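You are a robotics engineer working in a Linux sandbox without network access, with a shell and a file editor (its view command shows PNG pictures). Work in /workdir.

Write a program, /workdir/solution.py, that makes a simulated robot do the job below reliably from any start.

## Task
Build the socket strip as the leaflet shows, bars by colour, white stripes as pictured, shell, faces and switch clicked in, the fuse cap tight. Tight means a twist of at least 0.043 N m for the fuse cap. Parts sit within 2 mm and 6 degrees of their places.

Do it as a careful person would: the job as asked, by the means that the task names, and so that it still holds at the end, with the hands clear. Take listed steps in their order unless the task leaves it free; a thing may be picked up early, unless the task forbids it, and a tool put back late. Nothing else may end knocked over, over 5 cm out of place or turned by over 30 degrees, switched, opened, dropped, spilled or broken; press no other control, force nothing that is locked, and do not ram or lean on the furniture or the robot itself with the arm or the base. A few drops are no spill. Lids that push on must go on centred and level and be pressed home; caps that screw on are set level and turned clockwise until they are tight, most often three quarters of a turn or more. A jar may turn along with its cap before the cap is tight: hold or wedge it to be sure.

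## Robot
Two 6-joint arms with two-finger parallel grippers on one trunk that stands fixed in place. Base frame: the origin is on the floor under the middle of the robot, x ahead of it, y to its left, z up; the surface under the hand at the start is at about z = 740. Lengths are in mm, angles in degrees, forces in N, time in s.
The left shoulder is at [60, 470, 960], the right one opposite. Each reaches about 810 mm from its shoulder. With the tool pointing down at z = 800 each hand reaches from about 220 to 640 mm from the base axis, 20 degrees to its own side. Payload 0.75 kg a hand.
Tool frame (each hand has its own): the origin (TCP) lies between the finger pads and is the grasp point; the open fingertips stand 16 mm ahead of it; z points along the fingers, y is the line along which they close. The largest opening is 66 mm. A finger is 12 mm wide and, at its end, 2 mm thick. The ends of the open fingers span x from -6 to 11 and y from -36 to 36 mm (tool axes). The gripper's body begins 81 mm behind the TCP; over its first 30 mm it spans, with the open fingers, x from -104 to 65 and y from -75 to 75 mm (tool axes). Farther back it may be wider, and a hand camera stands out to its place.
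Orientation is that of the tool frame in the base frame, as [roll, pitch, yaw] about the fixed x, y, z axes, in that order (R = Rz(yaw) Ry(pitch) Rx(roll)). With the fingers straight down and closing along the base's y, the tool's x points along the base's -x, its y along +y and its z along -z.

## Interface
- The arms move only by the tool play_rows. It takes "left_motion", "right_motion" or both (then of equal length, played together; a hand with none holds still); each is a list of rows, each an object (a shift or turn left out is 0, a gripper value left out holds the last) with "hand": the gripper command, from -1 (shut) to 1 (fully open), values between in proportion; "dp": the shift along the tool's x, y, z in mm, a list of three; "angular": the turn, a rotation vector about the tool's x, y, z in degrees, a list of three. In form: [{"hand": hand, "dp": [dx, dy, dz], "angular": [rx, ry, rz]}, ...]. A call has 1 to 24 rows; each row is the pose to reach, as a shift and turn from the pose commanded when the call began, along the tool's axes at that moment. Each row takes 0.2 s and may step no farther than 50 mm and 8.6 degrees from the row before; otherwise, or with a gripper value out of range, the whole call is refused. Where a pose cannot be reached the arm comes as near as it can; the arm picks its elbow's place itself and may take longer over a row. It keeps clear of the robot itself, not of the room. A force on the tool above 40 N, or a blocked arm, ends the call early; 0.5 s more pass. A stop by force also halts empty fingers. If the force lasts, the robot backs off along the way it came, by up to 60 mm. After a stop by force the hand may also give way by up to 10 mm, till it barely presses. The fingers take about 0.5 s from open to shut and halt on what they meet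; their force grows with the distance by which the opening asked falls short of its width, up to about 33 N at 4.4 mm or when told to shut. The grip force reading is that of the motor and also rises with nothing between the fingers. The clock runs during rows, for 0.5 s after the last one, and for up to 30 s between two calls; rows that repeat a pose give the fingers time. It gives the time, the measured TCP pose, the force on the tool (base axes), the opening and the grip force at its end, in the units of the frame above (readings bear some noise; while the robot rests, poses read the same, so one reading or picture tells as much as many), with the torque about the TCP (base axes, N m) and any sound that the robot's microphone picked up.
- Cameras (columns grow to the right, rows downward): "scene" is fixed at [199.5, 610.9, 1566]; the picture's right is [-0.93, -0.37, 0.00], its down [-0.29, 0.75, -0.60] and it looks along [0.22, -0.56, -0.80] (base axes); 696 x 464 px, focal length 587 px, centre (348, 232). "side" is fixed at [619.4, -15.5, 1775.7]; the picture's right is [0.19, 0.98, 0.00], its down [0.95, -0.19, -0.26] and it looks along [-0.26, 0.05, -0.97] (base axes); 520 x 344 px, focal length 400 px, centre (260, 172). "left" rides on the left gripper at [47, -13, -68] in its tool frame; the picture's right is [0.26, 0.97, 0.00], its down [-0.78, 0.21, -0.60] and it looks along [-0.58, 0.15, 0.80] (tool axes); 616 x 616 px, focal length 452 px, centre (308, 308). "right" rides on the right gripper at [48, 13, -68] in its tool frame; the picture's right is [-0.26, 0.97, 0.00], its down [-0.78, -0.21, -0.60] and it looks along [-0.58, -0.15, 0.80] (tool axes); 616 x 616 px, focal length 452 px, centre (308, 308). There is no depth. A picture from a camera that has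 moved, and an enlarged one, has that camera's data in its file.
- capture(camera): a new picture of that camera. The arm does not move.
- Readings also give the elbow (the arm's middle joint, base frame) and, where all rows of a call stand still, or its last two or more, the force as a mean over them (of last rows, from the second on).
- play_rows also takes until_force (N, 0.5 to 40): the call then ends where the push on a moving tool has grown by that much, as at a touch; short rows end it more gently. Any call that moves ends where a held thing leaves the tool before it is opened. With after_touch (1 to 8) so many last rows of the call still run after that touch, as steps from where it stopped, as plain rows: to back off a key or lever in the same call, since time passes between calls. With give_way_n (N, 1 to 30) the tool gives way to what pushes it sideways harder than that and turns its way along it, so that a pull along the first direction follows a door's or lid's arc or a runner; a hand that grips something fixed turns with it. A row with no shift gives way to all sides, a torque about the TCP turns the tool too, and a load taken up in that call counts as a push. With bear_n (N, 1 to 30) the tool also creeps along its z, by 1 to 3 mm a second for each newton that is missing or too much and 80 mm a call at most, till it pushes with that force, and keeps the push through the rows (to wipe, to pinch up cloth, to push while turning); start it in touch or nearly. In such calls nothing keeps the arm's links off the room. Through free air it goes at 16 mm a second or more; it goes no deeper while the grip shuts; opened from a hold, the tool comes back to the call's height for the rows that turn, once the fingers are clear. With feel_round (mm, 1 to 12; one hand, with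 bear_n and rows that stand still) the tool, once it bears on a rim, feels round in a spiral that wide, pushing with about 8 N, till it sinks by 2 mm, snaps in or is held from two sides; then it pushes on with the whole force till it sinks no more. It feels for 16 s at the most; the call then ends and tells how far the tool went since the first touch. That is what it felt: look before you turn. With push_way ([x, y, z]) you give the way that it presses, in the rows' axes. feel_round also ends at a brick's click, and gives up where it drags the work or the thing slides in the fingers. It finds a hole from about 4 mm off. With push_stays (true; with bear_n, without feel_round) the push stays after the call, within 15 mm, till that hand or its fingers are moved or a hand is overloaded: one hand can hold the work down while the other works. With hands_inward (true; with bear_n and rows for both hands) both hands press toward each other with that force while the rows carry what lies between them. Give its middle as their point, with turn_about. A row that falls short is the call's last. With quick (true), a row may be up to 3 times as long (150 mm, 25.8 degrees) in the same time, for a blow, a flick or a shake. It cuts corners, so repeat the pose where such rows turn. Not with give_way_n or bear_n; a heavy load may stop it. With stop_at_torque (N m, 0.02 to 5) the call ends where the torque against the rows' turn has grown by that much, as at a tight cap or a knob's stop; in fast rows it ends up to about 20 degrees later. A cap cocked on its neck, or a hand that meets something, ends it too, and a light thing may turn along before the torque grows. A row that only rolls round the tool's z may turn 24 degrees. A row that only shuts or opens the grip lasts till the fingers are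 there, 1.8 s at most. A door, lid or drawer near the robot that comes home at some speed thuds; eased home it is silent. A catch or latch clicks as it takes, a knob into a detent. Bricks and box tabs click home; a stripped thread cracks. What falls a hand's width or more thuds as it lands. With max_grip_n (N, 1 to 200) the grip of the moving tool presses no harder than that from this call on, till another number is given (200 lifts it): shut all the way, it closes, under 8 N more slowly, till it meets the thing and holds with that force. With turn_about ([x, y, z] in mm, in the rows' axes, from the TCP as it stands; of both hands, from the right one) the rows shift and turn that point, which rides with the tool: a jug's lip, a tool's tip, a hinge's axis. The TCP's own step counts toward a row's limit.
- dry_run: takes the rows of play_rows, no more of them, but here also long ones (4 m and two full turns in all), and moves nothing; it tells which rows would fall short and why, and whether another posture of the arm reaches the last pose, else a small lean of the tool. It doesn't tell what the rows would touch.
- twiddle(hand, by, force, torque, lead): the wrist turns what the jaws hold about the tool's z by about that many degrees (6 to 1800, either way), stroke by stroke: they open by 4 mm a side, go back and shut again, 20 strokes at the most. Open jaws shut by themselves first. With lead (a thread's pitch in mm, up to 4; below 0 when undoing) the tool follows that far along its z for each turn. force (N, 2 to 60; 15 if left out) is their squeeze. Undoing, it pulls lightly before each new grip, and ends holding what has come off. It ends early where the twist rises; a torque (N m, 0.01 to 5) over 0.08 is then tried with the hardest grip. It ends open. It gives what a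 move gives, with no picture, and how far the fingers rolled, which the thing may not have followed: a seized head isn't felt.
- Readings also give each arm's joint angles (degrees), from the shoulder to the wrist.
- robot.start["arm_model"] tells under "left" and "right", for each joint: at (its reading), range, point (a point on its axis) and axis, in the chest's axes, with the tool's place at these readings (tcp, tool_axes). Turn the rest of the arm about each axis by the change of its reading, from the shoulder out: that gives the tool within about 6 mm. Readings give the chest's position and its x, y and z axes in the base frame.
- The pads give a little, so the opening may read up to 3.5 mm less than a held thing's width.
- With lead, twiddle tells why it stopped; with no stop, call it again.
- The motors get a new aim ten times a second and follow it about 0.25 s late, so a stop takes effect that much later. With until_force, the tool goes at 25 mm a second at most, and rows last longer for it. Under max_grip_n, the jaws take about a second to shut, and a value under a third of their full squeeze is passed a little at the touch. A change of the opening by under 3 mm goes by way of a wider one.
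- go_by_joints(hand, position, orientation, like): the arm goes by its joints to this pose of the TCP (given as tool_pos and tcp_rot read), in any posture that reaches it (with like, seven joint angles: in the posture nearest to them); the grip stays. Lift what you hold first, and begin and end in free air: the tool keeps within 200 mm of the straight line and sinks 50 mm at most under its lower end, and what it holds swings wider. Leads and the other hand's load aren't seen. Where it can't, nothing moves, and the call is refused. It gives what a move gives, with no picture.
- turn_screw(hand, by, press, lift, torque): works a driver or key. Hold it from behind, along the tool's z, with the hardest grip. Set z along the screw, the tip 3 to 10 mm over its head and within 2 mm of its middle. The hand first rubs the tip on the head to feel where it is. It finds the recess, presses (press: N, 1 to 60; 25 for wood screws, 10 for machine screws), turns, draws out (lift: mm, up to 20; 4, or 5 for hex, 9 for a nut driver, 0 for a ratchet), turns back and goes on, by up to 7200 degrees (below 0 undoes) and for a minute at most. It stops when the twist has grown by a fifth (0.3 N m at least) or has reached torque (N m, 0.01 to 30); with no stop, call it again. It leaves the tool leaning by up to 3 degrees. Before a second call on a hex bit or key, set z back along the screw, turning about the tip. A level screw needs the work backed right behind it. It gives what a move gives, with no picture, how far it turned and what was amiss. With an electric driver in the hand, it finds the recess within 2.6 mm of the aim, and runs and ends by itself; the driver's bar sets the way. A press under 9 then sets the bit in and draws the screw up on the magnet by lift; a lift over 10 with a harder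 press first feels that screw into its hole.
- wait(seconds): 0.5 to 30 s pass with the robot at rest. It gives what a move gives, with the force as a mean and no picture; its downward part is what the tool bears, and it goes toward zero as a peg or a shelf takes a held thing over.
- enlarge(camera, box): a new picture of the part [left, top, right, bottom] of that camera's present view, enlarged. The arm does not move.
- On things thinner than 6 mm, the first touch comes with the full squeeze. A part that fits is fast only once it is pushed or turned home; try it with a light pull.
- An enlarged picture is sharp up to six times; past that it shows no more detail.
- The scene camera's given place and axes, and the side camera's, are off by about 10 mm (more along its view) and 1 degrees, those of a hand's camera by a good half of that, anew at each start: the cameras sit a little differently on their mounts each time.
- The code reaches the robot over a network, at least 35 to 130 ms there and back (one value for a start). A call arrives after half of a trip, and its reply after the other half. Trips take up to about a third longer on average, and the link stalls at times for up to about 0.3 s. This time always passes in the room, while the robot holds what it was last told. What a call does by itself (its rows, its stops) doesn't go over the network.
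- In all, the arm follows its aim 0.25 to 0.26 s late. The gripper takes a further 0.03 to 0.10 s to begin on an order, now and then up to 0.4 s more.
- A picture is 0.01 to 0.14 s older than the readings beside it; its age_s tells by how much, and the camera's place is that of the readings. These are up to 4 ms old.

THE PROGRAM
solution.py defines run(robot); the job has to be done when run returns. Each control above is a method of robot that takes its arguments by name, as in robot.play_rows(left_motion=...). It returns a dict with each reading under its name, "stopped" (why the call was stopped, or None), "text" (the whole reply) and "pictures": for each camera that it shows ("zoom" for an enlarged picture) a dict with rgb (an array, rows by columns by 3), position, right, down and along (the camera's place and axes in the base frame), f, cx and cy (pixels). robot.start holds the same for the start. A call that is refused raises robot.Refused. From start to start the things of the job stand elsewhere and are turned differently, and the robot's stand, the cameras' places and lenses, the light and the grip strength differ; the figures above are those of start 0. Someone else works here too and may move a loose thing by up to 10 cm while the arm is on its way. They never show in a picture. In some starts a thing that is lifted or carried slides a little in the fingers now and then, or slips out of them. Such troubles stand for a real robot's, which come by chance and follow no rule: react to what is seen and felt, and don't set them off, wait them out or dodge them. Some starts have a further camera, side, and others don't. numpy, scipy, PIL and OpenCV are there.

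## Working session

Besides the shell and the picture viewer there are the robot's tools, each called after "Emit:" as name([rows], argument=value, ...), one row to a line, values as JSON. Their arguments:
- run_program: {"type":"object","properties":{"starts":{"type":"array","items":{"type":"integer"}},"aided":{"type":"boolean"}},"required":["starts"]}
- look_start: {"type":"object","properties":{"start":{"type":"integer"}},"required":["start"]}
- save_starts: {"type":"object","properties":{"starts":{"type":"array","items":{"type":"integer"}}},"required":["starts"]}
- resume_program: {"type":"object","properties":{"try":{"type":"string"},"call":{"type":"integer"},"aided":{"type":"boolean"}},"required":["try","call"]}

Start 0 reads:
time_s: 0.0
left_tool_pos: [279.8, 73.0, 1083.9]
left_tcp_rot: [178.9, -0.6, 179.8]
left_wrist_force: [-0.2, 1.0, 0.2]
left_wrist_torque: [0.01, -0.02, -0.02]
left_gripper_width: 65.9
left_grasp_force: 0.0
left_joint angles: [61.0, 21.6, 0.0, 55.6, 0.1, 104.1, 60.7]
left_elbow: [141.1, 323.5, 1216.3]
right_tool_pos: [265.7, -113.6, 1074.1]
right_tcp_rot: [-179.0, -0.6, -179.8]
right_wrist_force: [-0.1, 0.1, 0.2]
right_wrist_torque: [0.0, 0.0, -0.02]
right_gripper_width: 66.2
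right_grasp_force: 0.0
right_joint angles: [60.0, 11.3, 0.0, 72.7, 0.0, 97.2, 59.8]
right_elbow: [119.8, -367.7, 1243.4]
chest position: [0.2, -0.0, 960.0]
chest axes: [[1.0, 0.0, 0.0], [0.0, 1.0, 0.0], [0.0, 0.0, 1.0]]
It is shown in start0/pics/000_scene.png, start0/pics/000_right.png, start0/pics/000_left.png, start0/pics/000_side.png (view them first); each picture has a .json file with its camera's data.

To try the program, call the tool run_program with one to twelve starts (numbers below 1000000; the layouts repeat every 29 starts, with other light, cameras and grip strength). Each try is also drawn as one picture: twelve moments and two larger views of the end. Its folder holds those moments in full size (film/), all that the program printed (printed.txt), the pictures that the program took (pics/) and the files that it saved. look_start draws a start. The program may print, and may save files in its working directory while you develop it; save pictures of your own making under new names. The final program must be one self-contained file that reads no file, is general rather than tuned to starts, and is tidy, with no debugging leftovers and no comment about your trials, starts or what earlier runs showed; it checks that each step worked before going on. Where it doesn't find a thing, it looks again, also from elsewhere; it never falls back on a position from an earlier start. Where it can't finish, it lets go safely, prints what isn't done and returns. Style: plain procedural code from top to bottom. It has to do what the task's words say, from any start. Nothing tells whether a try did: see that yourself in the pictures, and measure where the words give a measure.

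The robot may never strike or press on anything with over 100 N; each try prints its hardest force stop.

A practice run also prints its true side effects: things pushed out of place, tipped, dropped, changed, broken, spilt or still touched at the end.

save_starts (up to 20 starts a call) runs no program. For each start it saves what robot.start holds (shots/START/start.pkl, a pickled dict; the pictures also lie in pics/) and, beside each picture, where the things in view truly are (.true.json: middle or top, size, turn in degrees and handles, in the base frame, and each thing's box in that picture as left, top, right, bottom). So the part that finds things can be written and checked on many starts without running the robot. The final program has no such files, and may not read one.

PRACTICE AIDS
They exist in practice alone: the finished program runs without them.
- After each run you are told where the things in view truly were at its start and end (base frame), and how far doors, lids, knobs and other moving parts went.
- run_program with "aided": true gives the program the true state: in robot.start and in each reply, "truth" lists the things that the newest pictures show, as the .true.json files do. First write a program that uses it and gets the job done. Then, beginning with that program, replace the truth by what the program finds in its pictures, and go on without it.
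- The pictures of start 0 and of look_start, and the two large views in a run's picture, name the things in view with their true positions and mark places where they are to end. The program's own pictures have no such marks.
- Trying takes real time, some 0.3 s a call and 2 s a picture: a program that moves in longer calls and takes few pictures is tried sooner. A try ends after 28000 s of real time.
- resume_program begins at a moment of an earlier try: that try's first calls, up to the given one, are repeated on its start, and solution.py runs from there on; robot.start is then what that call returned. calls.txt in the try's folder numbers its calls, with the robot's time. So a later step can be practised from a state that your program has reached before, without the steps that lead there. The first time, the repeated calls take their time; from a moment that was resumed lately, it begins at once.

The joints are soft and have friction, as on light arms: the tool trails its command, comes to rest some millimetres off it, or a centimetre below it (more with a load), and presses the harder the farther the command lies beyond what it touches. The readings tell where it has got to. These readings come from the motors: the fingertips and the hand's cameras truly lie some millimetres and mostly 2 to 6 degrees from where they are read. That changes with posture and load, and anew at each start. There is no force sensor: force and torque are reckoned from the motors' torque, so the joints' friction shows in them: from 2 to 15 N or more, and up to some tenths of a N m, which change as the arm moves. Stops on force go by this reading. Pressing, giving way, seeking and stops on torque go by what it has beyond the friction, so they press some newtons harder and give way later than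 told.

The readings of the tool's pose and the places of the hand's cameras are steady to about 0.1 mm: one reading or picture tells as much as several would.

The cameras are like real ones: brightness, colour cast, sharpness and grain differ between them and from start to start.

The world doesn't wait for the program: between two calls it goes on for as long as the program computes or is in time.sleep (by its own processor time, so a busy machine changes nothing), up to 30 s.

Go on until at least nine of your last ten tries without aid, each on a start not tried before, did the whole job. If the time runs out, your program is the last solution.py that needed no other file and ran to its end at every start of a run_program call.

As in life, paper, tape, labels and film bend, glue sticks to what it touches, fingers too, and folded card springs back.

```bash
cd /workdir; ls -laR . | head -50; for f in start0/pics/*.json; do echo $f; cat $f; echo; done
```

```text
.:
total 16
drwxr-xr-x  4 agent agent 4096 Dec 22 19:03 .
drwxr-xr-x 22 root  root  4096 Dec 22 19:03 ..
drwxr-xr-x  2 agent agent 4096 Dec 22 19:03 pics
drwxr-xr-x  3 agent agent 4096 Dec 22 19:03 start0

./pics:
total 8
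drwxr-xr-x 2 agent agent 4096 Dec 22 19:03 .
drwxr-xr-x 4 agent agent 4096 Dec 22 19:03 ..

./start0:
total 12
drwxr-xr-x 3 agent agent 4096 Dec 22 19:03 .
drwxr-xr-x 4 agent agent 4096 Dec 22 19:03 ..
drwxr-xr-x 2 agent agent 4096 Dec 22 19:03 pics

./start0/pics:
total 1724
drwxr-xr-x 2 agent agent   4096 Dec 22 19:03 .
drwxr-xr-x 3 agent agent   4096 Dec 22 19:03 ..
-rw-r--r-- 1 agent agent    194 Jan  1  1970 000_left.json
-rw-r--r-- 1 agent agent 515329 Jan  1  1970 000_left.png
-rw-r--r-- 1 agent agent    198 Jan  1  1970 000_right.json
-rw-r--r-- 1 agent agent 469125 Jan  1  1970 000_right.png
-rw-r--r-- 1 agent agent    197 Jan  1  1970 000_scene.json
-rw-r--r-- 1 agent agent 464929 Jan  1  1970 000_scene.png
-rw-r--r-- 1 agent agent    194 Jan  1  1970 000_side.json
-rw-r--r-- 1 agent agent 283212 Jan  1  1970 000_side.png
start0/pics/000_left.json
{"position": [232.8, 59.3, 1151.4], "right": [-0.2514, 0.9677, 0.0212], "down": [0.7831, 0.1905, 0.592], "along": [0.5688, 0.1654, -0.8056], "f": 452.5, "cx": 308.0, "cy": 308.0, "age_s": 0.032}
start0/pics/000_right.json
{"position": [218.9, -100.3, 1142.7], "right": [0.2531, 0.9672, -0.0192], "down": [0.7822, -0.1929, 0.5924], "along": [0.5693, -0.165, -0.8054], "f": 452.5, "cx": 308.0, "cy": 308.0, "age_s": 0.036}
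start0/pics/000_scene.json
{"position": [199.5, 610.9, 1566.0], "right": [-0.9304, -0.3666, 0.0], "down": [-0.2938, 0.7456, -0.5981], "along": [0.2193, -0.5565, -0.8014], "f": 587.2, "cx": 348.0, "cy": 232.0, "age_s": 0.088}
start0/pics/000_side.json
{"position": [619.4, -15.5, 1775.7], "right": [0.1947, 0.9809, 0.0], "down": [0.947, -0.1879, -0.2604], "along": [-0.2554, 0.0507, -0.9655], "f": 399.5, "cx": 260.0, "cy": 172.0, "age_s": 0.092}
```

View /workdir/start0/pics/000_scene.png

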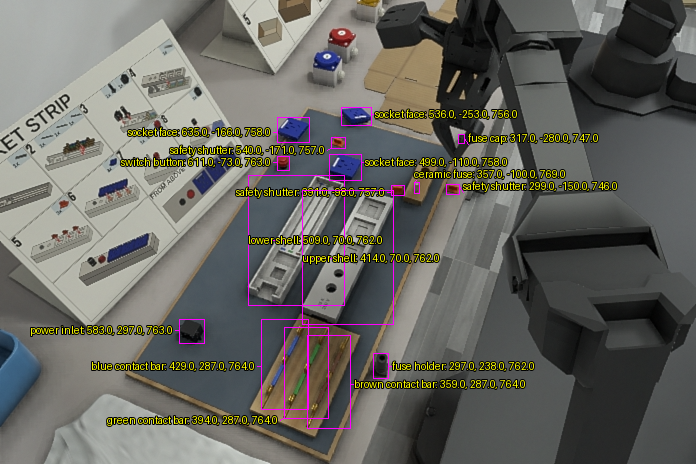

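View /workdir/start0/pics/000_right.png

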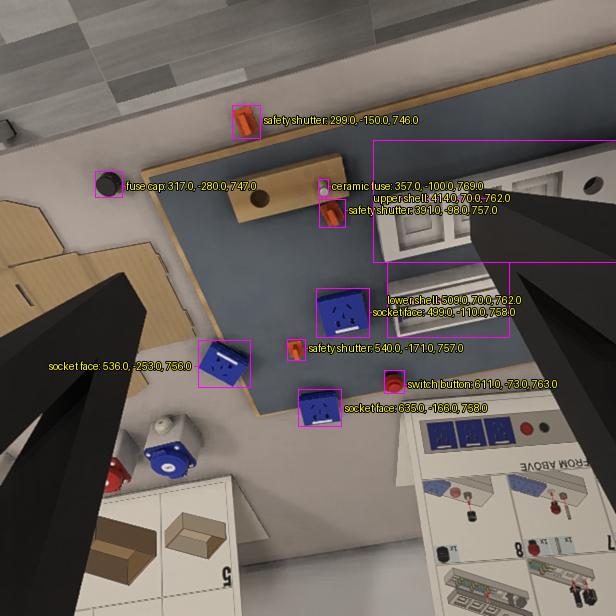

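View /workdir/start0/pics/000_left.png

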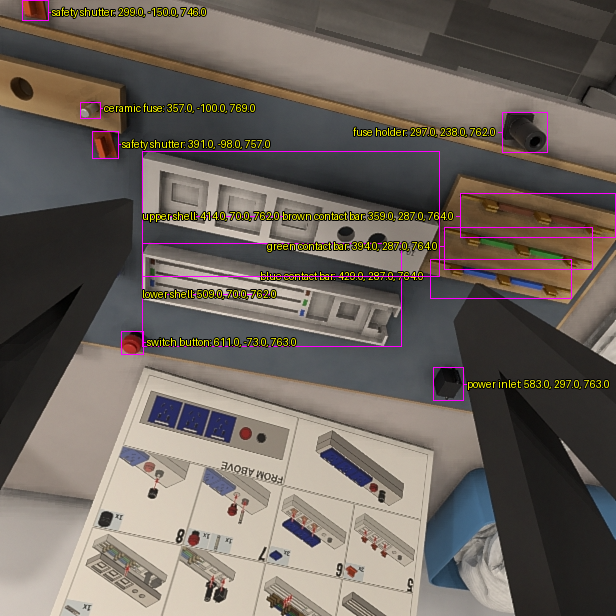

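View /workdir/start0/pics/000_side.png

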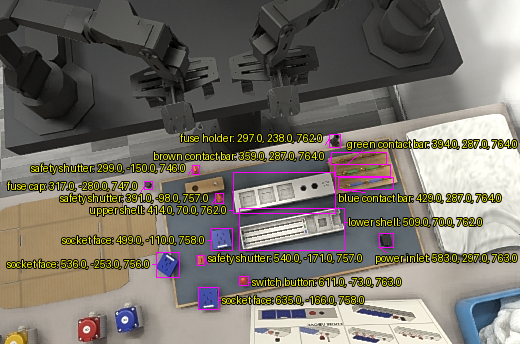

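Emit:
save_starts(starts=[0,1,2,3,4,5,6,7,8,9,10,11,12,13,14,15,16,17,18,19])

```text
shots/0: start.pkl, pics/000_scene.true.json, pics/000_right.true.json, pics/000_left.true.json, pics/000_side.true.json
shots/1: start.pkl, pics/000_scene.true.json, pics/000_right.true.json, pics/000_left.true.json, pics/000_side.true.json
shots/2: start.pkl, pics/000_scene.true.json, pics/000_right.true.json, pics/000_left.true.json, pics/000_side.true.json
shots/3: start.pkl, pics/000_scene.true.json, pics/000_right.true.json, pics/000_left.true.json, pics/000_side.true.json
shots/4: start.pkl, pics/000_scene.true.json, pics/000_right.true.json, pics/000_left.true.json, pics/000_side.true.json
shots/5: start.pkl, pics/000_scene.true.json, pics/000_right.true.json, pics/000_left.true.json, pics/000_side.true.json
shots/6: start.pkl, pics/000_scene.true.json, pics/000_right.true.json, pics/000_left.true.json, pics/000_side.true.json
shots/7: start.pkl, pics/000_scene.true.json, pics/000_right.true.json, pics/000_left.true.json, pics/000_side.true.json
shots/8: start.pkl, pics/000_scene.true.json, pics/000_right.true.json, pics/000_left.true.json, pics/000_side.true.json
shots/9: start.pkl, pics/000_scene.true.json, pics/000_right.true.json, pics/000_left.true.json, pics/000_side.true.json
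shots/10: start.pkl, pics/000_scene.true.json, pics/000_right.true.json, pics/000_left.true.json, pics/000_side.true.json
shots/11: start.pkl, pics/000_scene.true.json, pics/000_right.true.json, pics/000_left.true.json, pics/000_side.true.json
shots/12: start.pkl, pics/000_scene.true.json, pics/000_right.true.json, pics/000_left.true.json, pics/000_side.true.json
shots/13: start.pkl, pics/000_scene.true.json, pics/000_right.true.json, pics/000_left.true.json, pics/000_side.true.json
shots/14: start.pkl, pics/000_scene.true.json, pics/000_right.true.json, pics/000_left.true.json, pics/000_side.true.json
shots/15: start.pkl, pics/000_scene.true.json, pics/000_right.true.json, pics/000_left.true.json, pics/000_side.true.json
shots/16: start.pkl, pics/000_scene.true.json, pics/000_right.true.json, pics/000_left.true.json, pics/000_side.true.json
shots/17: start.pkl, pics/000_scene.true.json, pics/000_right.true.json, pics/000_left.true.json, pics/000_side.true.json
shots/18: start.pkl, pics/000_scene.true.json, pics/000_right.true.json, pics/000_left.true.json, pics/000_side.true.json
shots/19: start.pkl, pics/000_scene.true.json, pics/000_right.true.json, pics/000_left.true.json, pics/000_side.true.json
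```

```bash
cd /workdir; nproc; free -g; python3 -c "
import sys, numpy, scipy, cv2, PIL
print(sys.version, numpy.__version__, scipy.__version__, cv2.__version__, PIL.__version__)"; pip list 2>/dev/null | head -80; which gcc g++ cc
```

```text
2
               total        used        free      shared  buff/cache   available
Mem:               3           0           3           0           0           3
Swap:              0           0           0
3.13.15 (main, Aug  5 2026, 12:25:43) [GCC 15.3.0] 2.3.5 1.16.1 4.12.0 12.3.0which: no gcc in (/usr/local/sbin:/usr/local/bin:/usr/sbin:/usr/bin:/sbin:/bin)
which: no g++ in (/usr/local/sbin:/usr/local/bin:/usr/sbin:/usr/bin:/sbin:/bin)
which: no cc in (/usr/local/sbin:/usr/local/bin:/usr/sbin:/usr/bin:/sbin:/bin)
```

Emit:
save_starts(starts=[20,21,22,23,24,25,26,27,28,29,30,31,32,33,34,35,36,37,38,39])

```text
shots/20: start.pkl, pics/000_scene.true.json, pics/000_right.true.json, pics/000_left.true.json, pics/000_side.true.json
shots/21: start.pkl, pics/000_scene.true.json, pics/000_right.true.json, pics/000_left.true.json, pics/000_side.true.json
shots/22: start.pkl, pics/000_scene.true.json, pics/000_right.true.json, pics/000_left.true.json, pics/000_side.true.json
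shots/23: start.pkl, pics/000_scene.true.json, pics/000_right.true.json, pics/000_left.true.json, pics/000_side.true.json
shots/24: start.pkl, pics/000_scene.true.json, pics/000_right.true.json, pics/000_left.true.json, pics/000_side.true.json
shots/25: start.pkl, pics/000_scene.true.json, pics/000_right.true.json, pics/000_left.true.json, pics/000_side.true.json
shots/26: start.pkl, pics/000_scene.true.json, pics/000_right.true.json, pics/000_left.true.json, pics/000_side.true.json
shots/27: start.pkl, pics/000_scene.true.json, pics/000_right.true.json, pics/000_left.true.json, pics/000_side.true.json
shots/28: start.pkl, pics/000_scene.true.json, pics/000_right.true.json, pics/000_left.true.json, pics/000_side.true.json
shots/29: start.pkl, pics/000_scene.true.json, pics/000_right.true.json, pics/000_left.true.json, pics/000_side.true.json
shots/30: start.pkl, pics/000_scene.true.json, pics/000_right.true.json, pics/000_left.true.json, pics/000_side.true.json
shots/31: start.pkl, pics/000_scene.true.json, pics/000_right.true.json, pics/000_left.true.json, pics/000_side.true.json
shots/32: start.pkl, pics/000_scene.true.json, pics/000_right.true.json, pics/000_left.true.json, pics/000_side.true.json
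shots/33: start.pkl, pics/000_scene.true.json, pics/000_right.true.json, pics/000_left.true.json, pics/000_side.true.json
shots/34: start.pkl, pics/000_scene.true.json, pics/000_right.true.json, pics/000_left.true.json, pics/000_side.true.json
shots/35: start.pkl, pics/000_scene.true.json, pics/000_right.true.json, pics/000_left.true.json, pics/000_side.true.json
shots/36: start.pkl, pics/000_scene.true.json, pics/000_right.true.json, pics/000_left.true.json, pics/000_side.true.json
shots/37: start.pkl, pics/000_scene.true.json, pics/000_right.true.json, pics/000_left.true.json, pics/000_side.true.json
shots/38: start.pkl, pics/000_scene.true.json, pics/000_right.true.json, pics/000_left.true.json, pics/000_side.true.json
shots/39: start.pkl, pics/000_scene.true.json, pics/000_right.true.json, pics/000_left.true.json, pics/000_side.true.json
```

```bash
cd /workdir; cat shots/0/pics/000_side.true.json; echo; python3 -c "
import pickle
d=pickle.load(open('shots/0/start.pkl','rb'))
for k,v in d.items():
    if k=='pictures':
        for c,p in v.items(): print(c,{kk:(vv.shape if kk=='rgb' else vv) for kk,vv in p.items()})
    else: print(k,repr(v))
"
```

```text
{"time_s": 0.0, "things": [{"name": "lower shell", "centre": [509.0, 70.0, 762.0], "size": [260.0, 56.0, 22.0], "yaw": -90.0, "tilt": 0, "foot_top_z": [751.0, 773.0], "box": [239, 208, 344, 250]}, {"name": "brown contact bar", "centre": [359.0, 287.0, 764.0], "size": [150.0, 5.0, 22.0], "yaw": -90.0, "tilt": 0, "foot_top_z": [753.0, 775.0], "box": [331, 152, 386, 164]}, {"name": "green contact bar", "centre": [394.0, 287.0, 764.0], "size": [150.0, 5.0, 22.0], "yaw": -90.0, "tilt": 0, "foot_top_z": [753.0, 775.0], "box": [334, 164, 390, 176]}, {"name": "blue contact bar", "centre": [429.0, 287.0, 764.0], "size": [150.0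, 5.0, 22.0], "yaw": -90.0, "tilt": 0, "foot_top_z": [753.0, 775.0], "box": [338, 177, 393, 189]}, {"name": "power inlet", "centre": [583.0, 297.0, 763.0], "size": [22.0, 34.0, 24.0], "yaw": -90.0, "tilt": 0, "foot_top_z": [751.0, 775.0], "box": [379, 233, 393, 247]}, {"name": "fuse holder", "centre": [297.0, 238.0, 762.0], "size": [20.0, 20.0, 45.0], "yaw": -165.0, "tilt": 0, "foot_top_z": [740.0, 785.0], "box": [329, 134, 340, 147]}, {"name": "ceramic fuse", "centre": [357.0, -100.0, 769.0], "size": [6.0, 6.0, 32.0], "yaw": -90.0, "tilt": 0, "foot_top_z": [753.0, 785.0]}, {"name": "safety shutter", "centre": [540.0, -171.0, 757.0], "size": [22.0, 16.0, 13.0], "yaw": -3.0, "tilt": 0, "foot_top_z": [751.0, 764.0], "box": [197, 255, 204, 265]}, {"name": "safety shutter", "centre": [391.0, -98.0, 757.0], "size": [22.0, 16.0, 13.0], "yaw": -166.0, "tilt": 0, "foot_top_z": [751.0, 764.0], "box": [215, 193, 223, 203]}, {"name": "safety shutter", "centre": [299.0, -150.0, 746.0], "size": [22.0, 16.0, 13.0], "yaw": 5.0, "tilt": 0, "foot_top_z": [740.0, 753.0], "box": [192, 165, 199, 174]}, {"name": "upper shell", "centre": [414.0, 70.0, 762.0], "size": [260.0, 56.0, 23.0], "yaw": -90.0, "tilt": 0, "foot_top_z": [751.0, 774.0], "box": [233, 172, 335, 213]}, {"name": "switch button", "centre": [611.0, -73.0, 763.0], "size": [22.0, 22.0, 25.0], "yaw": -140.0, "tilt": 0, "foot_top_z": [751.0, 776.0], "box": [239, 276, 248, 285]}, {"name": "fuse cap", "centre": [317.0, -280.0, 747.0], "size": [18.0, 18.0, 15.0], "yaw": -151.0, "tilt": 0, "foot_top_z": [740.0, 755.0], "box": [144, 181, 152, 189]}, {"name": "socket face", "centre": [499.0, -110.0, 758.0], "size": [46.0, 46.0, 15.0], "yaw": -90.0, "tilt": 0, "foot_top_z": [751.0, 766.0], "box": [211, 228, 232, 250]}, {"name": "socket face",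 "centre": [536.0, -253.0, 756.0], "size": [46.0, 46.0, 15.0], "yaw": 47.0, "tilt": 18, "foot_top_z": [739.0, 773.0], "box": [156, 252, 179, 277]}, {"name": "socket face", "centre": [635.0, -166.0, 758.0], "size": [46.0, 46.0, 15.0], "yaw": -95.0, "tilt": 0, "foot_top_z": [751.0, 766.0], "box": [198, 287, 218, 309]}]}
stopped None
text 'time_s: 0.0\nleft_tool_pos: [279.8, 73.0, 1083.9]\nleft_tcp_rot: [178.9, -0.6, 179.8]\nleft_wrist_force: [-0.2, 1.0, 0.2]\nleft_wrist_torque: [0.01, -0.02, -0.02]\nleft_gripper_width: 65.9\nleft_grasp_force: 0.0\nleft_joint angles: [61.0, 21.6, 0.0, 55.6, 0.1, 104.1, 60.7]\nleft_elbow: [141.1, 323.5, 1216.3]\nright_tool_pos: [265.7, -113.6, 1074.1]\nright_tcp_rot: [-179.0, -0.6, -179.8]\nright_wrist_force: [-0.1, 0.1, 0.2]\nright_wrist_torque: [0.0, 0.0, -0.02]\nright_gripper_width: 66.2\nright_grasp_force: 0.0\nright_joint angles: [60.0, 11.3, 0.0, 72.7, 0.0, 97.2, 59.8]\nright_elbow: [119.8, -367.7, 1243.4]\nchest position: [0.2, -0.0, 960.0]\nchest axes: [[1.0, 0.0, 0.0], [0.0, 1.0, 0.0], [0.0, 0.0, 1.0]]'
time_s 0.0
left_tool_pos [279.8, 73.0, 1083.9]
left_tcp_rot [178.9, -0.6, 179.8]
left_wrist_force [-0.2, 1.0, 0.2]
left_wrist_torque [0.01, -0.02, -0.02]
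left_gripper_width 65.9
left_grasp_force 0.0
left_joint angles [61.0, 21.6, 0.0, 55.6, 0.1, 104.1, 60.7]
left_elbow [141.1, 323.5, 1216.3]
right_tool_pos [265.7, -113.6, 1074.1]
right_tcp_rot [-179.0, -0.6, -179.8]
right_wrist_force [-0.1, 0.1, 0.2]
right_wrist_torque [0.0, 0.0, -0.02]
right_gripper_width 66.2
right_grasp_force 0.0
right_joint angles [60.0, 11.3, 0.0, 72.7, 0.0, 97.2, 59.8]
right_elbow [119.8, -367.7, 1243.4]
chest position [0.2, -0.0, 960.0]
chest axes [[1.0, 0.0, 0.0], [0.0, 1.0, 0.0], [0.0, 0.0, 1.0]]
scene {'position': array([ 199.5,  610.9, 1566. ]), 'right': array([-0.9304, -0.3666,  0.    ]), 'down': array([-0.2938,  0.7456, -0.5981]), 'along': array([ 0.2193, -0.5565, -0.8014]), 'f': 587.2, 'cx': 348.0, 'cy': 232.0, 'age_s': 0.088, 'rgb': (464, 696, 3)}
right {'position': array([ 218.9, -100.3, 1142.7]), 'right': array([ 0.2531,  0.9672, -0.0192]), 'down': array([ 0.7822, -0.1929,  0.5924]), 'along': array([ 0.5693, -0.165 , -0.8054]), 'f': 452.5, 'cx': 308.0, 'cy': 308.0, 'age_s': 0.036, 'rgb': (616, 616, 3)}
left {'position': array([ 232.8,   59.3, 1151.4]), 'right': array([-0.2514,  0.9677,  0.0212]), 'down': array([0.7831, 0.1905, 0.592 ]), 'along': array([ 0.5688,  0.1654, -0.8056]), 'f': 452.5, 'cx': 308.0, 'cy': 308.0, 'age_s': 0.032, 'rgb': (616, 616, 3)}
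side {'position': array([ 619.4,  -15.5, 1775.7]), 'right': array([0.1947, 0.9809, 0.    ]), 'down': array([ 0.947 , -0.1879, -0.2604]), 'along': array([-0.2554,  0.0507, -0.9655]), 'f': 399.5, 'cx': 260.0, 'cy': 172.0, 'age_s': 0.092, 'rgb': (344, 520, 3)}
arm_model {'left': {'at': [61.0, 21.59, 0.0, 55.64, 0.06, 104.06, 60.74], 'range': [[-175.0, 175.0], [-104.0, 70.0], [0.0, 0.0], [2.0, 178.0], [-175.0, 175.0], [-105.0, 126.0], [-175.0, 175.0]], 'point': [[60.0, 470.0, -48.1], [60.0, 470.0, 0.0], [60.0, 470.0, 0.0], [140.4, 325.0, 257.0], [234.9, 154.5, 301.3], [282.2, 69.2, 323.4], [281.0, 71.2, 218.7]], 'axis': [[0.0, 0.0, -1.0], [0.8746, 0.4849, 0.0], [0.0, 0.0, 0.0], [0.8746, 0.4849, 0.0], [-0.4729, 0.8529, -0.2211], [0.8747, 0.4847, -0.0011], [0.0118, -0.0191, 0.9997]], 'slides': [False, False, False, False, False, False, False], 'tcp': [279.9, 73.0, 123.7], 'tool_axes': [[-0.9999, 0.0039, 0.0111], [0.0041, 0.9998, 0.0191], [-0.011, 0.0191, -0.9998]]}, 'right': {'at': [60.01, 11.3, 0.0, 72.67, 0.03, 97.19, 59.77], 'range': [[-175.0, 175.0], [-104.0, 70.0], [0.0, 0.0], [2.0, 178.0], [-175.0, 175.0], [-105.0, 126.0], [-175.0, 175.0]], 'point': [[60.0, -470.0, -48.0], [60.0, -470.0, 0.0], [60.0, -470.0, 0.0], [118.6, -368.5, 282.5], [218.0, -196.2, 303.5], [267.7, -110.1, 314.0], [266.6, -111.9, 209.3]], 'axis': [[0.0, 0.0, 1.0], [-0.8661, 0.4998, 0.0], [0.0, 0.0, 0.0], [-0.8661, 0.4998, 0.0], [0.4971, 0.8613, 0.105], [-0.8661, 0.4998, 0.0006], [-0.0107, -0.0173, -0.9998]], 'slides': [False, False, False, False, False, False, False], 'tcp': [265.7, -113.6, 114.3], 'tool_axes': [[-0.9999, -0.0034, 0.0099], [-0.0036, 0.9998, -0.0173], [-0.0099, -0.0173, -0.9998]]}}
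```

```bash
cd /workdir; cat > /tmp/summ.py <<'E'
import json,glob,pickle
import numpy as np
for s in range(40):
    d=pickle.load(open(f'shots/{s}/start.pkl','rb'))
    th={}
    for f in glob.glob(f'shots/{s}/pics/*.true.json'):
        for t in json.load(open(f))['things']:
            th[(t['name'],tuple(t['centre']))]=t
    print(s,list(d['pictures'].keys()),d['left_tool_pos'],d['right_tool_pos'],d['pictures']['scene']['position'],len(th))
    print('   ','; '.join(f"{t['name'].replace('contact bar','').replace('safety ','').replace('socket ','')} {int(t['centre'][0])},{int(t['centre'][1])},{int(t['foot_top_z'][0])} y{int(t['yaw'])}"+(f" T{t['tilt']}" if t['tilt'] else '') for t in sorted(th.values(),key=lambda t:t['name'])))
E
python3 /tmp/summ.py
```

```text
0 ['scene', 'right', 'left', 'side'] [279.8, 73.0, 1083.9] [265.7, -113.6, 1074.1] [ 199.5  610.9 1566. ] 16
    blue  429,287,753 y-90; brown  359,287,753 y-90; ceramic fuse 357,-100,753 y-90; fuse cap 317,-280,740 y-151; fuse holder 297,238,740 y-165; green  394,287,753 y-90; lower shell 509,70,751 y-90; power inlet 583,297,751 y-90; shutter 540,-171,751 y-3; shutter 391,-98,751 y-166; shutter 299,-150,740 y5; face 499,-110,751 y-90; face 536,-253,739 y47 T18; face 635,-166,751 y-95; switch button 611,-73,751 y-140; upper shell 414,70,751 y-90
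1 ['scene', 'right', 'left', 'side'] [281.0, 70.9, 1075.9] [367.4, -198.5, 1002.0] [ 208.9 -695.7 1319.8] 16
    blue  419,283,753 y-89; brown  349,282,753 y-89; ceramic fuse 352,-105,753 y-89; fuse cap 361,-267,738 y2 T90; fuse holder 582,222,751 y130; green  384,282,753 y-89; lower shell 502,67,751 y-89; power inlet 563,312,751 y12; shutter 588,-6,751 y110; shutter 353,128,751 y-163; shutter 398,-312,743 y100; face 494,-114,751 y-89; face 545,-209,751 y65; face 643,-181,739 y-90 T27; switch button 650,-34,740 y-60; upper shell 407,65,751 y-89
2 ['scene', 'right', 'left', 'side'] [325.9, 136.8, 1016.3] [370.4, -192.1, 1032.1] [ -12.7 -899.9 1701.2] 16
    blue  429,287,753 y-90; brown  359,287,753 y-90; ceramic fuse 357,-100,753 y-90; fuse cap 292,-231,740 y140; fuse holder 564,-20,751 y2; green  394,287,753 y-90; lower shell 509,70,751 y-90; power inlet 611,52,751 y-63; shutter 537,-260,740 y-66 T25; shutter 341,-303,740 y-95; shutter 541,-160,751 y99; face 478,-114,751 y-76; face 516,-317,740 y179 T7; face 602,-193,751 y154; switch button 333,-235,751 y-99; upper shell 414,70,751 y-90
3 ['scene', 'right', 'left', 'side'] [320.7, 149.8, 1058.8] [270.9, -102.6, 1070.2] [-139.  -426.8 1357. ] 16
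    blue  379,337,753 y-90; brown  309,337,753 y-90; ceramic fuse 307,-50,753 y-90; fuse cap 379,-236,743 y-180; fuse holder 468,360,751 y-23; green  344,337,753 y-90; lower shell 459,120,751 y-90; power inlet 528,363,751 y36; shutter 510,-88,751 y-143; shutter 549,127,751 y-95; shutter 397,-62,751 y165; face 449,-60,751 y-90; face 482,-242,740 y-23 T5; face 575,-88,751 y51; switch button 556,-187,751 y-170; upper shell 364,120,751 y-90
4 ['scene', 'right', 'left', 'side'] [324.0, 141.4, 1024.2] [372.7, -186.9, 995.8] [ 615.8 -465.6 1576.1] 16
    blue  429,287,753 y-90; brown  359,287,753 y-90; ceramic fuse 357,-100,753 y-90; fuse cap 300,-197,738 y-74 T90; fuse holder 637,99,751 y11; green  394,287,753 y-90; lower shell 509,70,751 y-90; power inlet 602,260,751 y85; shutter 309,74,740 y115 T41; shutter 631,-43,751 y-53; shutter 573,-28,751 y-34; face 462,-114,751 y-80; face 513,-231,751 y31; face 645,-152,739 y-45 T20; switch button 399,-152,751 y173; upper shell 414,70,751 y-90
5 ['scene', 'right', 'left', 'side'] [344.6, 78.4, 991.8] [259.3, -128.5, 1081.6] [  50.3 -675.3 1327.8] 16
    blue  429,287,753 y-90; brown  359,287,753 y-90; ceramic fuse 357,-100,753 y-90; fuse cap 376,-324,740 y81; fuse holder 464,279,751 y-11; green  394,287,753 y-90; lower shell 509,70,751 y-90; power inlet 293,231,740 y113; shutter 585,-208,751 y79; shutter 628,16,751 y-46; shutter 293,-85,740 y-142; face 499,-110,751 y-90; face 463,-257,739 y-5 T20; face 537,-196,751 y-180; switch button 601,-53,751 y-160; upper shell 405,54,751 y79
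6 ['scene', 'right', 'left', 'side'] [272.9, 97.5, 1072.7] [316.1, -157.7, 1061.9] [  451.  -1042.5  1728. ] 16
    blue  429,287,753 y-90; brown  359,287,753 y-90; ceramic fuse 357,-100,753 y-90; fuse cap 288,-180,740 y15; fuse holder 546,369,751 y12; green  394,287,753 y-90; lower shell 509,70,751 y-90; power inlet 284,247,736 y94 T90; shutter 310,-132,740 y54 T42; shutter 430,-286,740 y114; shutter 360,-354,740 y-120; face 490,-121,751 y-163; face 549,-323,743 y-40; face 584,-152,751 y-90; switch button 613,-6,751 y-25; upper shell 414,70,751 y-90
7 ['scene', 'right', 'left', 'side'] [337.1, 106.9, 1013.3] [375.7, -181.5, 1012.3] [ 310.2 -541.  1677.6] 16
    blue  429,287,753 y-90; brown  359,287,753 y-90; ceramic fuse 357,-100,753 y-90; fuse cap 386,-233,751 y-172; fuse holder 637,-12,751 y6; green  394,287,753 y-90; lower shell 509,70,751 y-90; power inlet 518,242,751 y26; shutter 563,-264,735 y2 T119; shutter 288,-244,740 y129; shutter 352,-313,740 y-149 T9; face 499,-110,751 y-90; face 485,-188,751 y11; face 584,-152,751 y-90; switch button 292,-165,740 y-108; upper shell 414,70,751 y-90
8 ['scene', 'right', 'left', 'side'] [280.3, 73.1, 1058.9] [337.2, -247.1, 1023.8] [ 854.8 -641.  1354.6] 16
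    blue  429,187,753 y-90; brown  359,187,753 y-90; ceramic fuse 357,-200,753 y-90; fuse cap 384,-268,751 y87; fuse holder 571,-40,751 y74; green  394,187,753 y-90; lower shell 496,-35,751 y85; power inlet 588,86,751 y122; shutter 288,-227,740 y156; shutter 658,-72,740 y-97; shutter 356,-48,751 y8; face 499,-210,751 y-90; face 498,-372,742 y-37 T12; face 573,-229,751 y-136; switch button 413,-210,751 y130; upper shell 414,-30,751 y-90
9 ['scene', 'right', 'left', 'side'] [268.3, 108.6, 1068.5] [315.8, -159.8, 1079.4] [ 659.9 -436.  1589. ] 16
    blue  379,287,753 y-90; brown  309,287,753 y-90; ceramic fuse 307,-100,753 y-90; fuse cap 284,-262,740 y-156; fuse holder 301,149,751 y-42; green  344,287,753 y-90; lower shell 459,70,751 y-90; power inlet 535,182,751 y34; shutter 276,-362,743 y129; shutter 280,54,751 y167; shutter 258,-181,740 y-11 T37; face 449,-110,751 y-90; face 477,-192,751 y-34; face 557,-170,751 y104; switch button 631,-39,740 y-86 T180; upper shell 364,70,751 y-90
10 ['scene', 'right', 'left', 'side'] [273.8, 92.8, 1055.9] [302.4, -183.1, 1085.7] [ 899.6  437.8 1488.7] 16
    blue  429,237,753 y-90; brown  359,237,753 y-90; ceramic fuse 357,-150,753 y-90; fuse cap 391,-272,751 y70; fuse holder 493,311,751 y129; green  394,237,753 y-90; lower shell 582,54,751 y-65; power inlet 599,242,751 y130; shutter 360,-101,751 y-139; shutter 460,-247,751 y32; shutter 635,-109,751 y78; face 568,-124,751 y-158; face 594,-316,739 y67 T14; face 648,-196,739 y-4 T24; switch button 542,-226,751 y-151; upper shell 414,20,751 y-90
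11 ['scene', 'right', 'left', 'side'] [323.3, 143.0, 1022.2] [368.3, -196.1, 986.9] [ 664.6  575.9 1514.1] 16
    blue  429,287,753 y-90; brown  359,287,753 y-90; ceramic fuse 357,-100,753 y-90; fuse cap 382,-270,740 y-37; fuse holder 591,267,751 y58; green  394,287,753 y-90; lower shell 509,70,751 y-90; power inlet 605,80,751 y-20; shutter 306,-17,740 y149 T29; shutter 594,-214,751 y-78; shutter 567,-2,751 y-40; face 480,-110,751 y-120; face 521,-307,740 y41 T4; face 650,-164,739 y38 T17; switch button 551,-190,751 y-48; upper shell 414,70,751 y-90
12 ['scene', 'right', 'left', 'side'] [336.0, 107.9, 1003.6] [322.9, -142.2, 1033.9] [ 306.8 -704.9 1342. ] 16
    blue  429,287,753 y-90; brown  359,287,753 y-90; ceramic fuse 357,-100,753 y-90; fuse cap 293,-171,740 y118; fuse holder 345,150,751 y162; green  394,287,753 y-90; lower shell 509,70,751 y-90; power inlet 591,335,751 y116; shutter 322,-83,751 y54; shutter 462,-261,740 y103 T180; shutter 341,-210,751 y-3; face 451,-131,751 y-13; face 528,-182,751 y-157; face 616,-155,751 y-71; switch button 545,-112,751 y-45; upper shell 414,70,751 y-90
13 ['scene', 'right', 'left', 'side'] [336.8, 108.1, 1040.8] [378.0, -175.8, 991.2] [ 849.1 -511.8 1479.4] 16
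    blue  429,287,753 y-90; brown  359,287,753 y-90; fuse cap 303,-218,740 y113; fuse holder 620,140,751 y-141; green  394,287,753 y-90; grey work board 479,70,740 y-90; lower shell 509,70,751 y-90; power inlet 581,181,751 y83; shutter 650,-205,740 y-7 T37; shutter 597,-204,751 y64; shutter 400,-103,751 y163; face 499,-110,751 y-90; face 548,-334,740 y-50 T5; face 584,-152,751 y-90; switch button 302,-96,735 y-87 T78; upper shell 414,70,751 y-90
14 ['scene', 'right', 'left', 'side'] [350.0, 42.0, 1011.7] [364.2, -271.3, 1042.7] [ 764.9 -519.9 1593.1] 16
    blue  429,187,753 y-90; brown  359,187,753 y-90; ceramic fuse 357,-200,753 y-90; fuse cap 357,-315,751 y90; fuse holder 483,218,751 y-59; green  394,187,753 y-90; lower shell 509,-30,751 y-90; power inlet 323,-46,751 y139; shutter 336,45,751 y-150; shutter 453,-252,751 y83; shutter 292,-99,740 y-112; face 603,-154,751 y-156; face 580,-342,751 y-13; face 631,-240,751 y-58; switch button 370,-383,740 y43; upper shell 414,-30,751 y-90
15 ['scene', 'right', 'left', 'side'] [351.3, 32.7, 959.1] [430.1, -374.4, 1057.6] [ 782.1 -593.1 1507.4] 16
    blue  429,187,753 y-90; brown  359,187,753 y-90; ceramic fuse 357,-200,753 y-90; fuse cap 291,-345,740 y115; fuse holder 637,-63,751 y-97; green  394,187,753 y-90; lower shell 509,-30,751 y-90; power inlet 584,175,751 y148; shutter 630,35,751 y137; shutter 662,-154,740 y-129; shutter 583,-143,751 y-72; face 445,-210,751 y-13; face 535,-376,739 y-150 T12; face 613,-303,751 y-66; switch button 293,-248,740 y102; upper shell 414,-30,751 y-90
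16 ['scene', 'right', 'left', 'side'] [344.0, 73.8, 959.3] [362.4, -207.8, 1040.3] [ 738.6 -621.  1373.5] 16
    blue  429,287,753 y-90; brown  359,287,753 y-90; ceramic fuse 357,-100,753 y-90; fuse cap 300,-203,738 y88 T90; fuse holder 500,227,751 y-21; green  394,287,753 y-90; lower shell 509,70,751 y-90; power inlet 287,303,740 y-166 T90; shutter 288,-152,740 y-20; shutter 564,133,751 y42; shutter 571,-284,740 y131; face 499,-110,751 y-90; face 447,-266,742 y-21 T10; face 590,-174,751 y-176; switch button 302,-291,740 y178; upper shell 414,70,751 y-90
17 ['scene', 'right', 'left', 'side'] [349.5, 46.4, 990.1] [333.5, -253.5, 1090.1] [ 225.5 -826.4 1385. ] 16
    blue  429,187,753 y-90; brown  359,187,753 y-90; ceramic fuse 357,-200,753 y-90; fuse cap 324,-330,751 y117; fuse holder 560,-13,751 y2; green  394,187,753 y-90; lower shell 509,-30,751 y-90; power inlet 301,186,739 y38 T20; shutter 351,-373,740 y66; shutter 359,-147,751 y13; shutter 492,-360,740 y-177 T37; face 499,-210,751 y-90; face 499,-295,751 y-90; face 613,-236,751 y119; switch button 321,-85,751 y118; upper shell 414,-30,751 y-90
18 ['scene', 'right', 'left', 'side'] [376.1, 180.6, 989.3] [320.8, -148.3, 1014.0] [ 355.2 -670.4 1373.3] 16
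    blue  429,287,753 y-90; brown  359,287,753 y-90; ceramic fuse 357,-100,753 y-90; fuse cap 300,-198,740 y-2; fuse holder 567,77,751 y-60; green  394,287,753 y-90; lower shell 509,70,751 y-90; power inlet 601,170,751 y-137; shutter 558,-90,751 y168; shutter 667,-171,740 y167; shutter 318,-83,747 y-30 T18; face 499,-110,751 y-90; face 468,-215,751 y44; face 584,-152,751 y-90; switch button 304,37,740 y64; upper shell 414,70,751 y-90
19 ['scene', 'right', 'left', 'side'] [398.9, 122.4, 959.7] [264.0, -117.3, 1065.9] [ 262.2 -594.1 1495.5] 16
    blue  429,337,753 y-90; brown  359,337,753 y-90; ceramic fuse 357,-50,753 y-90; fuse cap 288,-224,740 y123; fuse holder 662,129,741 y55 T64; green  394,337,753 y-90; lower shell 509,120,751 y-90; power inlet 590,260,751 y78; shutter 362,12,751 y-108; shutter 565,-7,751 y-157; shutter 578,-247,740 y-81; face 499,-60,751 y-90; face 483,-130,751 y-138; face 584,-102,751 y-90; switch button 435,-53,751 y41; upper shell 414,120,751 y-90
20 ['scene', 'right', 'left', 'side'] [280.2, 69.9, 1051.0] [346.3, -313.5, 1051.8] [ 590.5 -765.  1324.1] 16
    blue  429,187,753 y-90; brown  359,187,753 y-90; ceramic fuse 357,-200,753 y-90; fuse cap 298,-293,740 y-105; fuse holder 608,-15,751 y158; green  394,187,753 y-90; lower shell 509,-30,751 y-90; power inlet 545,151,751 y-65; shutter 565,-333,751 y132; shutter 504,-363,740 y142 T23; shutter 634,-263,751 y-28; face 453,-212,751 y-144; face 450,-327,751 y100; face 584,-252,751 y-90; switch button 292,-335,740 y-91; upper shell 383,-34,751 y-99
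21 ['scene', 'right', 'left', 'side'] [326.2, 136.9, 1016.8] [381.5, -167.2, 960.1] [  84.8 -748.7 1816.7] 16
    blue  429,287,753 y-90; brown  359,287,753 y-90; ceramic fuse 357,-100,753 y-90; fuse cap 303,-259,738 y-44 T90; fuse holder 481,322,751 y-38; green  394,287,753 y-90; lower shell 509,70,751 y-90; power inlet 295,254,740 y-32 T24; shutter 571,-2,751 y18; shutter 353,-287,740 y-61; shutter 559,-122,751 y-173; face 499,-110,751 y-90; face 461,-254,739 y170 T21; face 634,-177,751 y95; switch button 478,-198,751 y-152; upper shell 414,70,751 y-90
22 ['scene', 'right', 'left', 'side'] [341.8, 89.6, 985.9] [352.2, -225.5, 1053.0] [ 919.6   -4.2 1608.4] 16
    blue  429,237,753 y-90; brown  359,237,753 y-90; ceramic fuse 357,-150,753 y-90; fuse cap 388,-313,740 y137; fuse holder 631,49,751 y2; green  394,237,753 y-90; lower shell 509,20,751 y-90; power inlet 296,74,740 y161; shutter 335,-16,751 y68; shutter 290,-239,740 y-36; shutter 442,-156,751 y-79; face 499,-160,751 y-90; face 553,-319,739 y118 T15; face 620,-198,751 y170; switch button 461,-308,740 y-48; upper shell 414,20,751 y-90
23 ['scene', 'right', 'left', 'side'] [342.2, 88.5, 1000.7] [323.8, -141.4, 1033.7] [ 512.7 -665.8 1459.8] 16
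    blue  429,287,753 y-90; brown  359,287,753 y-90; ceramic fuse 357,-100,753 y-90; fuse cap 300,-225,740 y-100; fuse holder 298,312,740 y53; green  394,287,753 y-90; lower shell 509,70,751 y-90; power inlet 627,154,751 y-42; shutter 627,-98,751 y140; shutter 354,60,751 y135; shutter 361,-203,751 y143; face 496,-100,751 y-2; face 505,-187,751 y-4; face 584,-152,751 y-90; switch button 299,-272,740 y151; upper shell 414,70,751 y-90
24 ['scene', 'right', 'left', 'side'] [349.1, 51.8, 1006.6] [332.9, -253.0, 1055.6] [ 868.8 -285.1 1671. ] 16
    blue  429,237,753 y-90; brown  359,237,753 y-90; ceramic fuse 357,-150,753 y-90; fuse cap 285,-375,740 y-61; fuse holder 589,159,751 y-26; green  394,237,753 y-90; lower shell 509,20,751 y-90; power inlet 630,95,751 y-92; shutter 298,-149,740 y60; shutter 389,-151,751 y43; shutter 553,-313,740 y-15; face 555,-175,751 y-125; face 446,-375,743 y73; face 640,-226,741 y117 T18; switch button 553,-264,751 y162; upper shell 413,6,751 y91
25 ['scene', 'right', 'left', 'side'] [347.3, 61.0, 959.5] [345.1, -285.0, 1026.3] [ 903.   -88.3 1598.4] 16
    blue  429,187,753 y-90; brown  359,187,753 y-90; ceramic fuse 357,-200,753 y-90; fuse cap 339,-321,751 y-145; fuse holder 618,-2,751 y-104; green  394,187,753 y-90; lower shell 509,-30,751 y-90; power inlet 569,109,751 y143; shutter 543,-302,751 y-146; shutter 292,73,740 y-31; shutter 648,-186,740 y128 T48; face 517,-214,751 y-159; face 475,-365,742 y-74 T10; face 654,-273,739 y77 T17; switch button 563,-359,740 y-80; upper shell 414,-30,751 y-90
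26 ['scene', 'right', 'left', 'side'] [322.4, 145.6, 994.5] [264.4, -117.8, 1066.8] [ 238.2 -582.4 1527.2] 16
    blue  429,287,753 y-90; brown  359,287,753 y-90; ceramic fuse 357,-100,753 y-90; fuse cap 298,-207,740 y9; fuse holder 635,-35,751 y-7; green  394,287,753 y-90; lower shell 509,70,751 y-90; power inlet 575,274,751 y-25; shutter 351,143,751 y115; shutter 509,-259,740 y148 T27; shutter 348,-65,751 y66; face 499,-110,751 y-90; face 499,-195,751 y-90; face 584,-152,751 y-90; switch button 417,-126,751 y-145; upper shell 414,70,751 y-90
27 ['scene', 'right', 'left', 'side'] [279.4, 74.9, 1080.4] [450.3, -296.0, 993.9] [ 869.5  529.2 1338.6] 16
    blue  429,237,753 y-90; brown  359,237,753 y-90; ceramic fuse 357,-150,753 y-90; fuse cap 278,-225,740 y76 T180; fuse holder 543,280,751 y-105; green  394,237,753 y-90; lower shell 509,20,751 y-90; power inlet 577,171,751 y149; shutter 556,-234,751 y-178; shutter 589,-116,751 y73; shutter 397,-283,751 y56; face 499,-160,751 y-90; face 499,-245,751 y-90; face 565,-179,751 y7; switch button 492,-316,740 y60; upper shell 414,20,751 y-90
28 ['scene', 'right', 'left', 'side'] [280.4, 72.1, 1045.2] [366.7, -256.6, 1083.5] [ 484.8 -836.  1371.3] 16
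    blue  429,237,753 y-90; brown  359,237,753 y-90; ceramic fuse 357,-150,753 y-90; fuse cap 299,-292,740 y-171; fuse holder 292,215,740 y7; green  394,237,753 y-90; lower shell 509,20,751 y-90; power inlet 618,61,751 y47; shutter 473,-383,743 y43; shutter 578,-313,740 y-125 T26; shutter 308,-49,740 y-113 T39; face 521,-151,751 y81; face 480,-281,751 y165; face 625,-223,751 y7; switch button 532,-220,751 y34; upper shell 414,20,751 y-90
29 ['scene', 'right', 'left', 'side'] [276.4, 85.7, 1072.1] [313.0, -164.5, 1071.1] [ 204.6  620.3 1558.8] 16
    blue  429,287,753 y-90; brown  359,287,753 y-90; ceramic fuse 357,-100,753 y-90; fuse cap 317,-280,740 y-151; fuse holder 297,238,740 y-165; green  394,287,753 y-90; lower shell 509,70,751 y-90; power inlet 583,297,751 y-90; shutter 540,-171,751 y-3; shutter 391,-98,751 y-166; shutter 299,-150,740 y5; face 499,-110,751 y-90; face 536,-253,739 y47 T18; face 635,-166,751 y-95; switch button 611,-73,751 y-140; upper shell 414,70,751 y-90
30 ['scene', 'right', 'left', 'side'] [334.7, 114.8, 1021.2] [317.9, -155.1, 1028.9] [ 690.9 -471.4 1567.7] 16
    blue  419,283,753 y-89; brown  349,282,753 y-89; ceramic fuse 352,-105,753 y-89; fuse cap 361,-267,738 y2 T90; fuse holder 582,222,751 y130; green  384,282,753 y-89; lower shell 502,67,751 y-89; power inlet 563,312,751 y12; shutter 588,-6,751 y110; shutter 353,128,751 y-163; shutter 398,-312,743 y100; face 494,-114,751 y-89; face 545,-209,751 y65; face 643,-181,739 y-90 T27; switch button 650,-34,740 y-60; upper shell 407,65,751 y-89
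31 ['scene', 'right', 'left', 'side'] [327.7, 132.7, 1040.3] [409.1, -266.5, 1042.1] [ 453.3 -556.1 1649. ] 16Traceback (most recent call last):
  File "/tmp/summ.py", line 10, in <module>
    print('   ','; '.join(f"{t['name'].replace('contact bar','').replace('safety ','').replace('socket ','')} {int(t['centre'][0])},{int(t['centre'][1])},{int(t['foot_top_z'][0])} y{int(t['yaw'])}"+(f" T{t['tilt']}" if t['tilt'] else '') for t in sorted(th.values(),key=lambda t:t['name'])))
                ~~~~~~~~~^^^^^^^^^^^^^^^^^^^^^^^^^^^^^^^^^^^^^^^^^^^^^^^^^^^^^^^^^^^^^^^^^^^^^^^^^^^^^^^^^^^^^^^^^^^^^^^^^^^^^^^^^^^^^^^^^^^^^^^^^^^^^^^^^^^^^^^^^^^^^^^^^^^^^^^^^^^^^^^^^^^^^^^^^^^^^^^^^^^^^^^^^^^^^^^^^^^^^^^^^^^^^^^^^^^^^^^^^^^^^^^^^^^^^^^^^^^^^^^^^^^^^^^^^^^^^^^^^^^^^^^^^
  File "/tmp/summ.py", line 10, in <genexpr>
    print('   ','; '.join(f"{t['name'].replace('contact bar','').replace('safety ','').replace('socket ','')} {int(t['centre'][0])},{int(t['centre'][1])},{int(t['foot_top_z'][0])} y{int(t['yaw'])}"+(f" T{t['tilt']}" if t['tilt'] else '') for t in sorted(th.values(),key=lambda t:t['name'])))
                                                                                                                                                               ~^^^^^^^^^^^^^^
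KeyError: 'foot_top_z'
```

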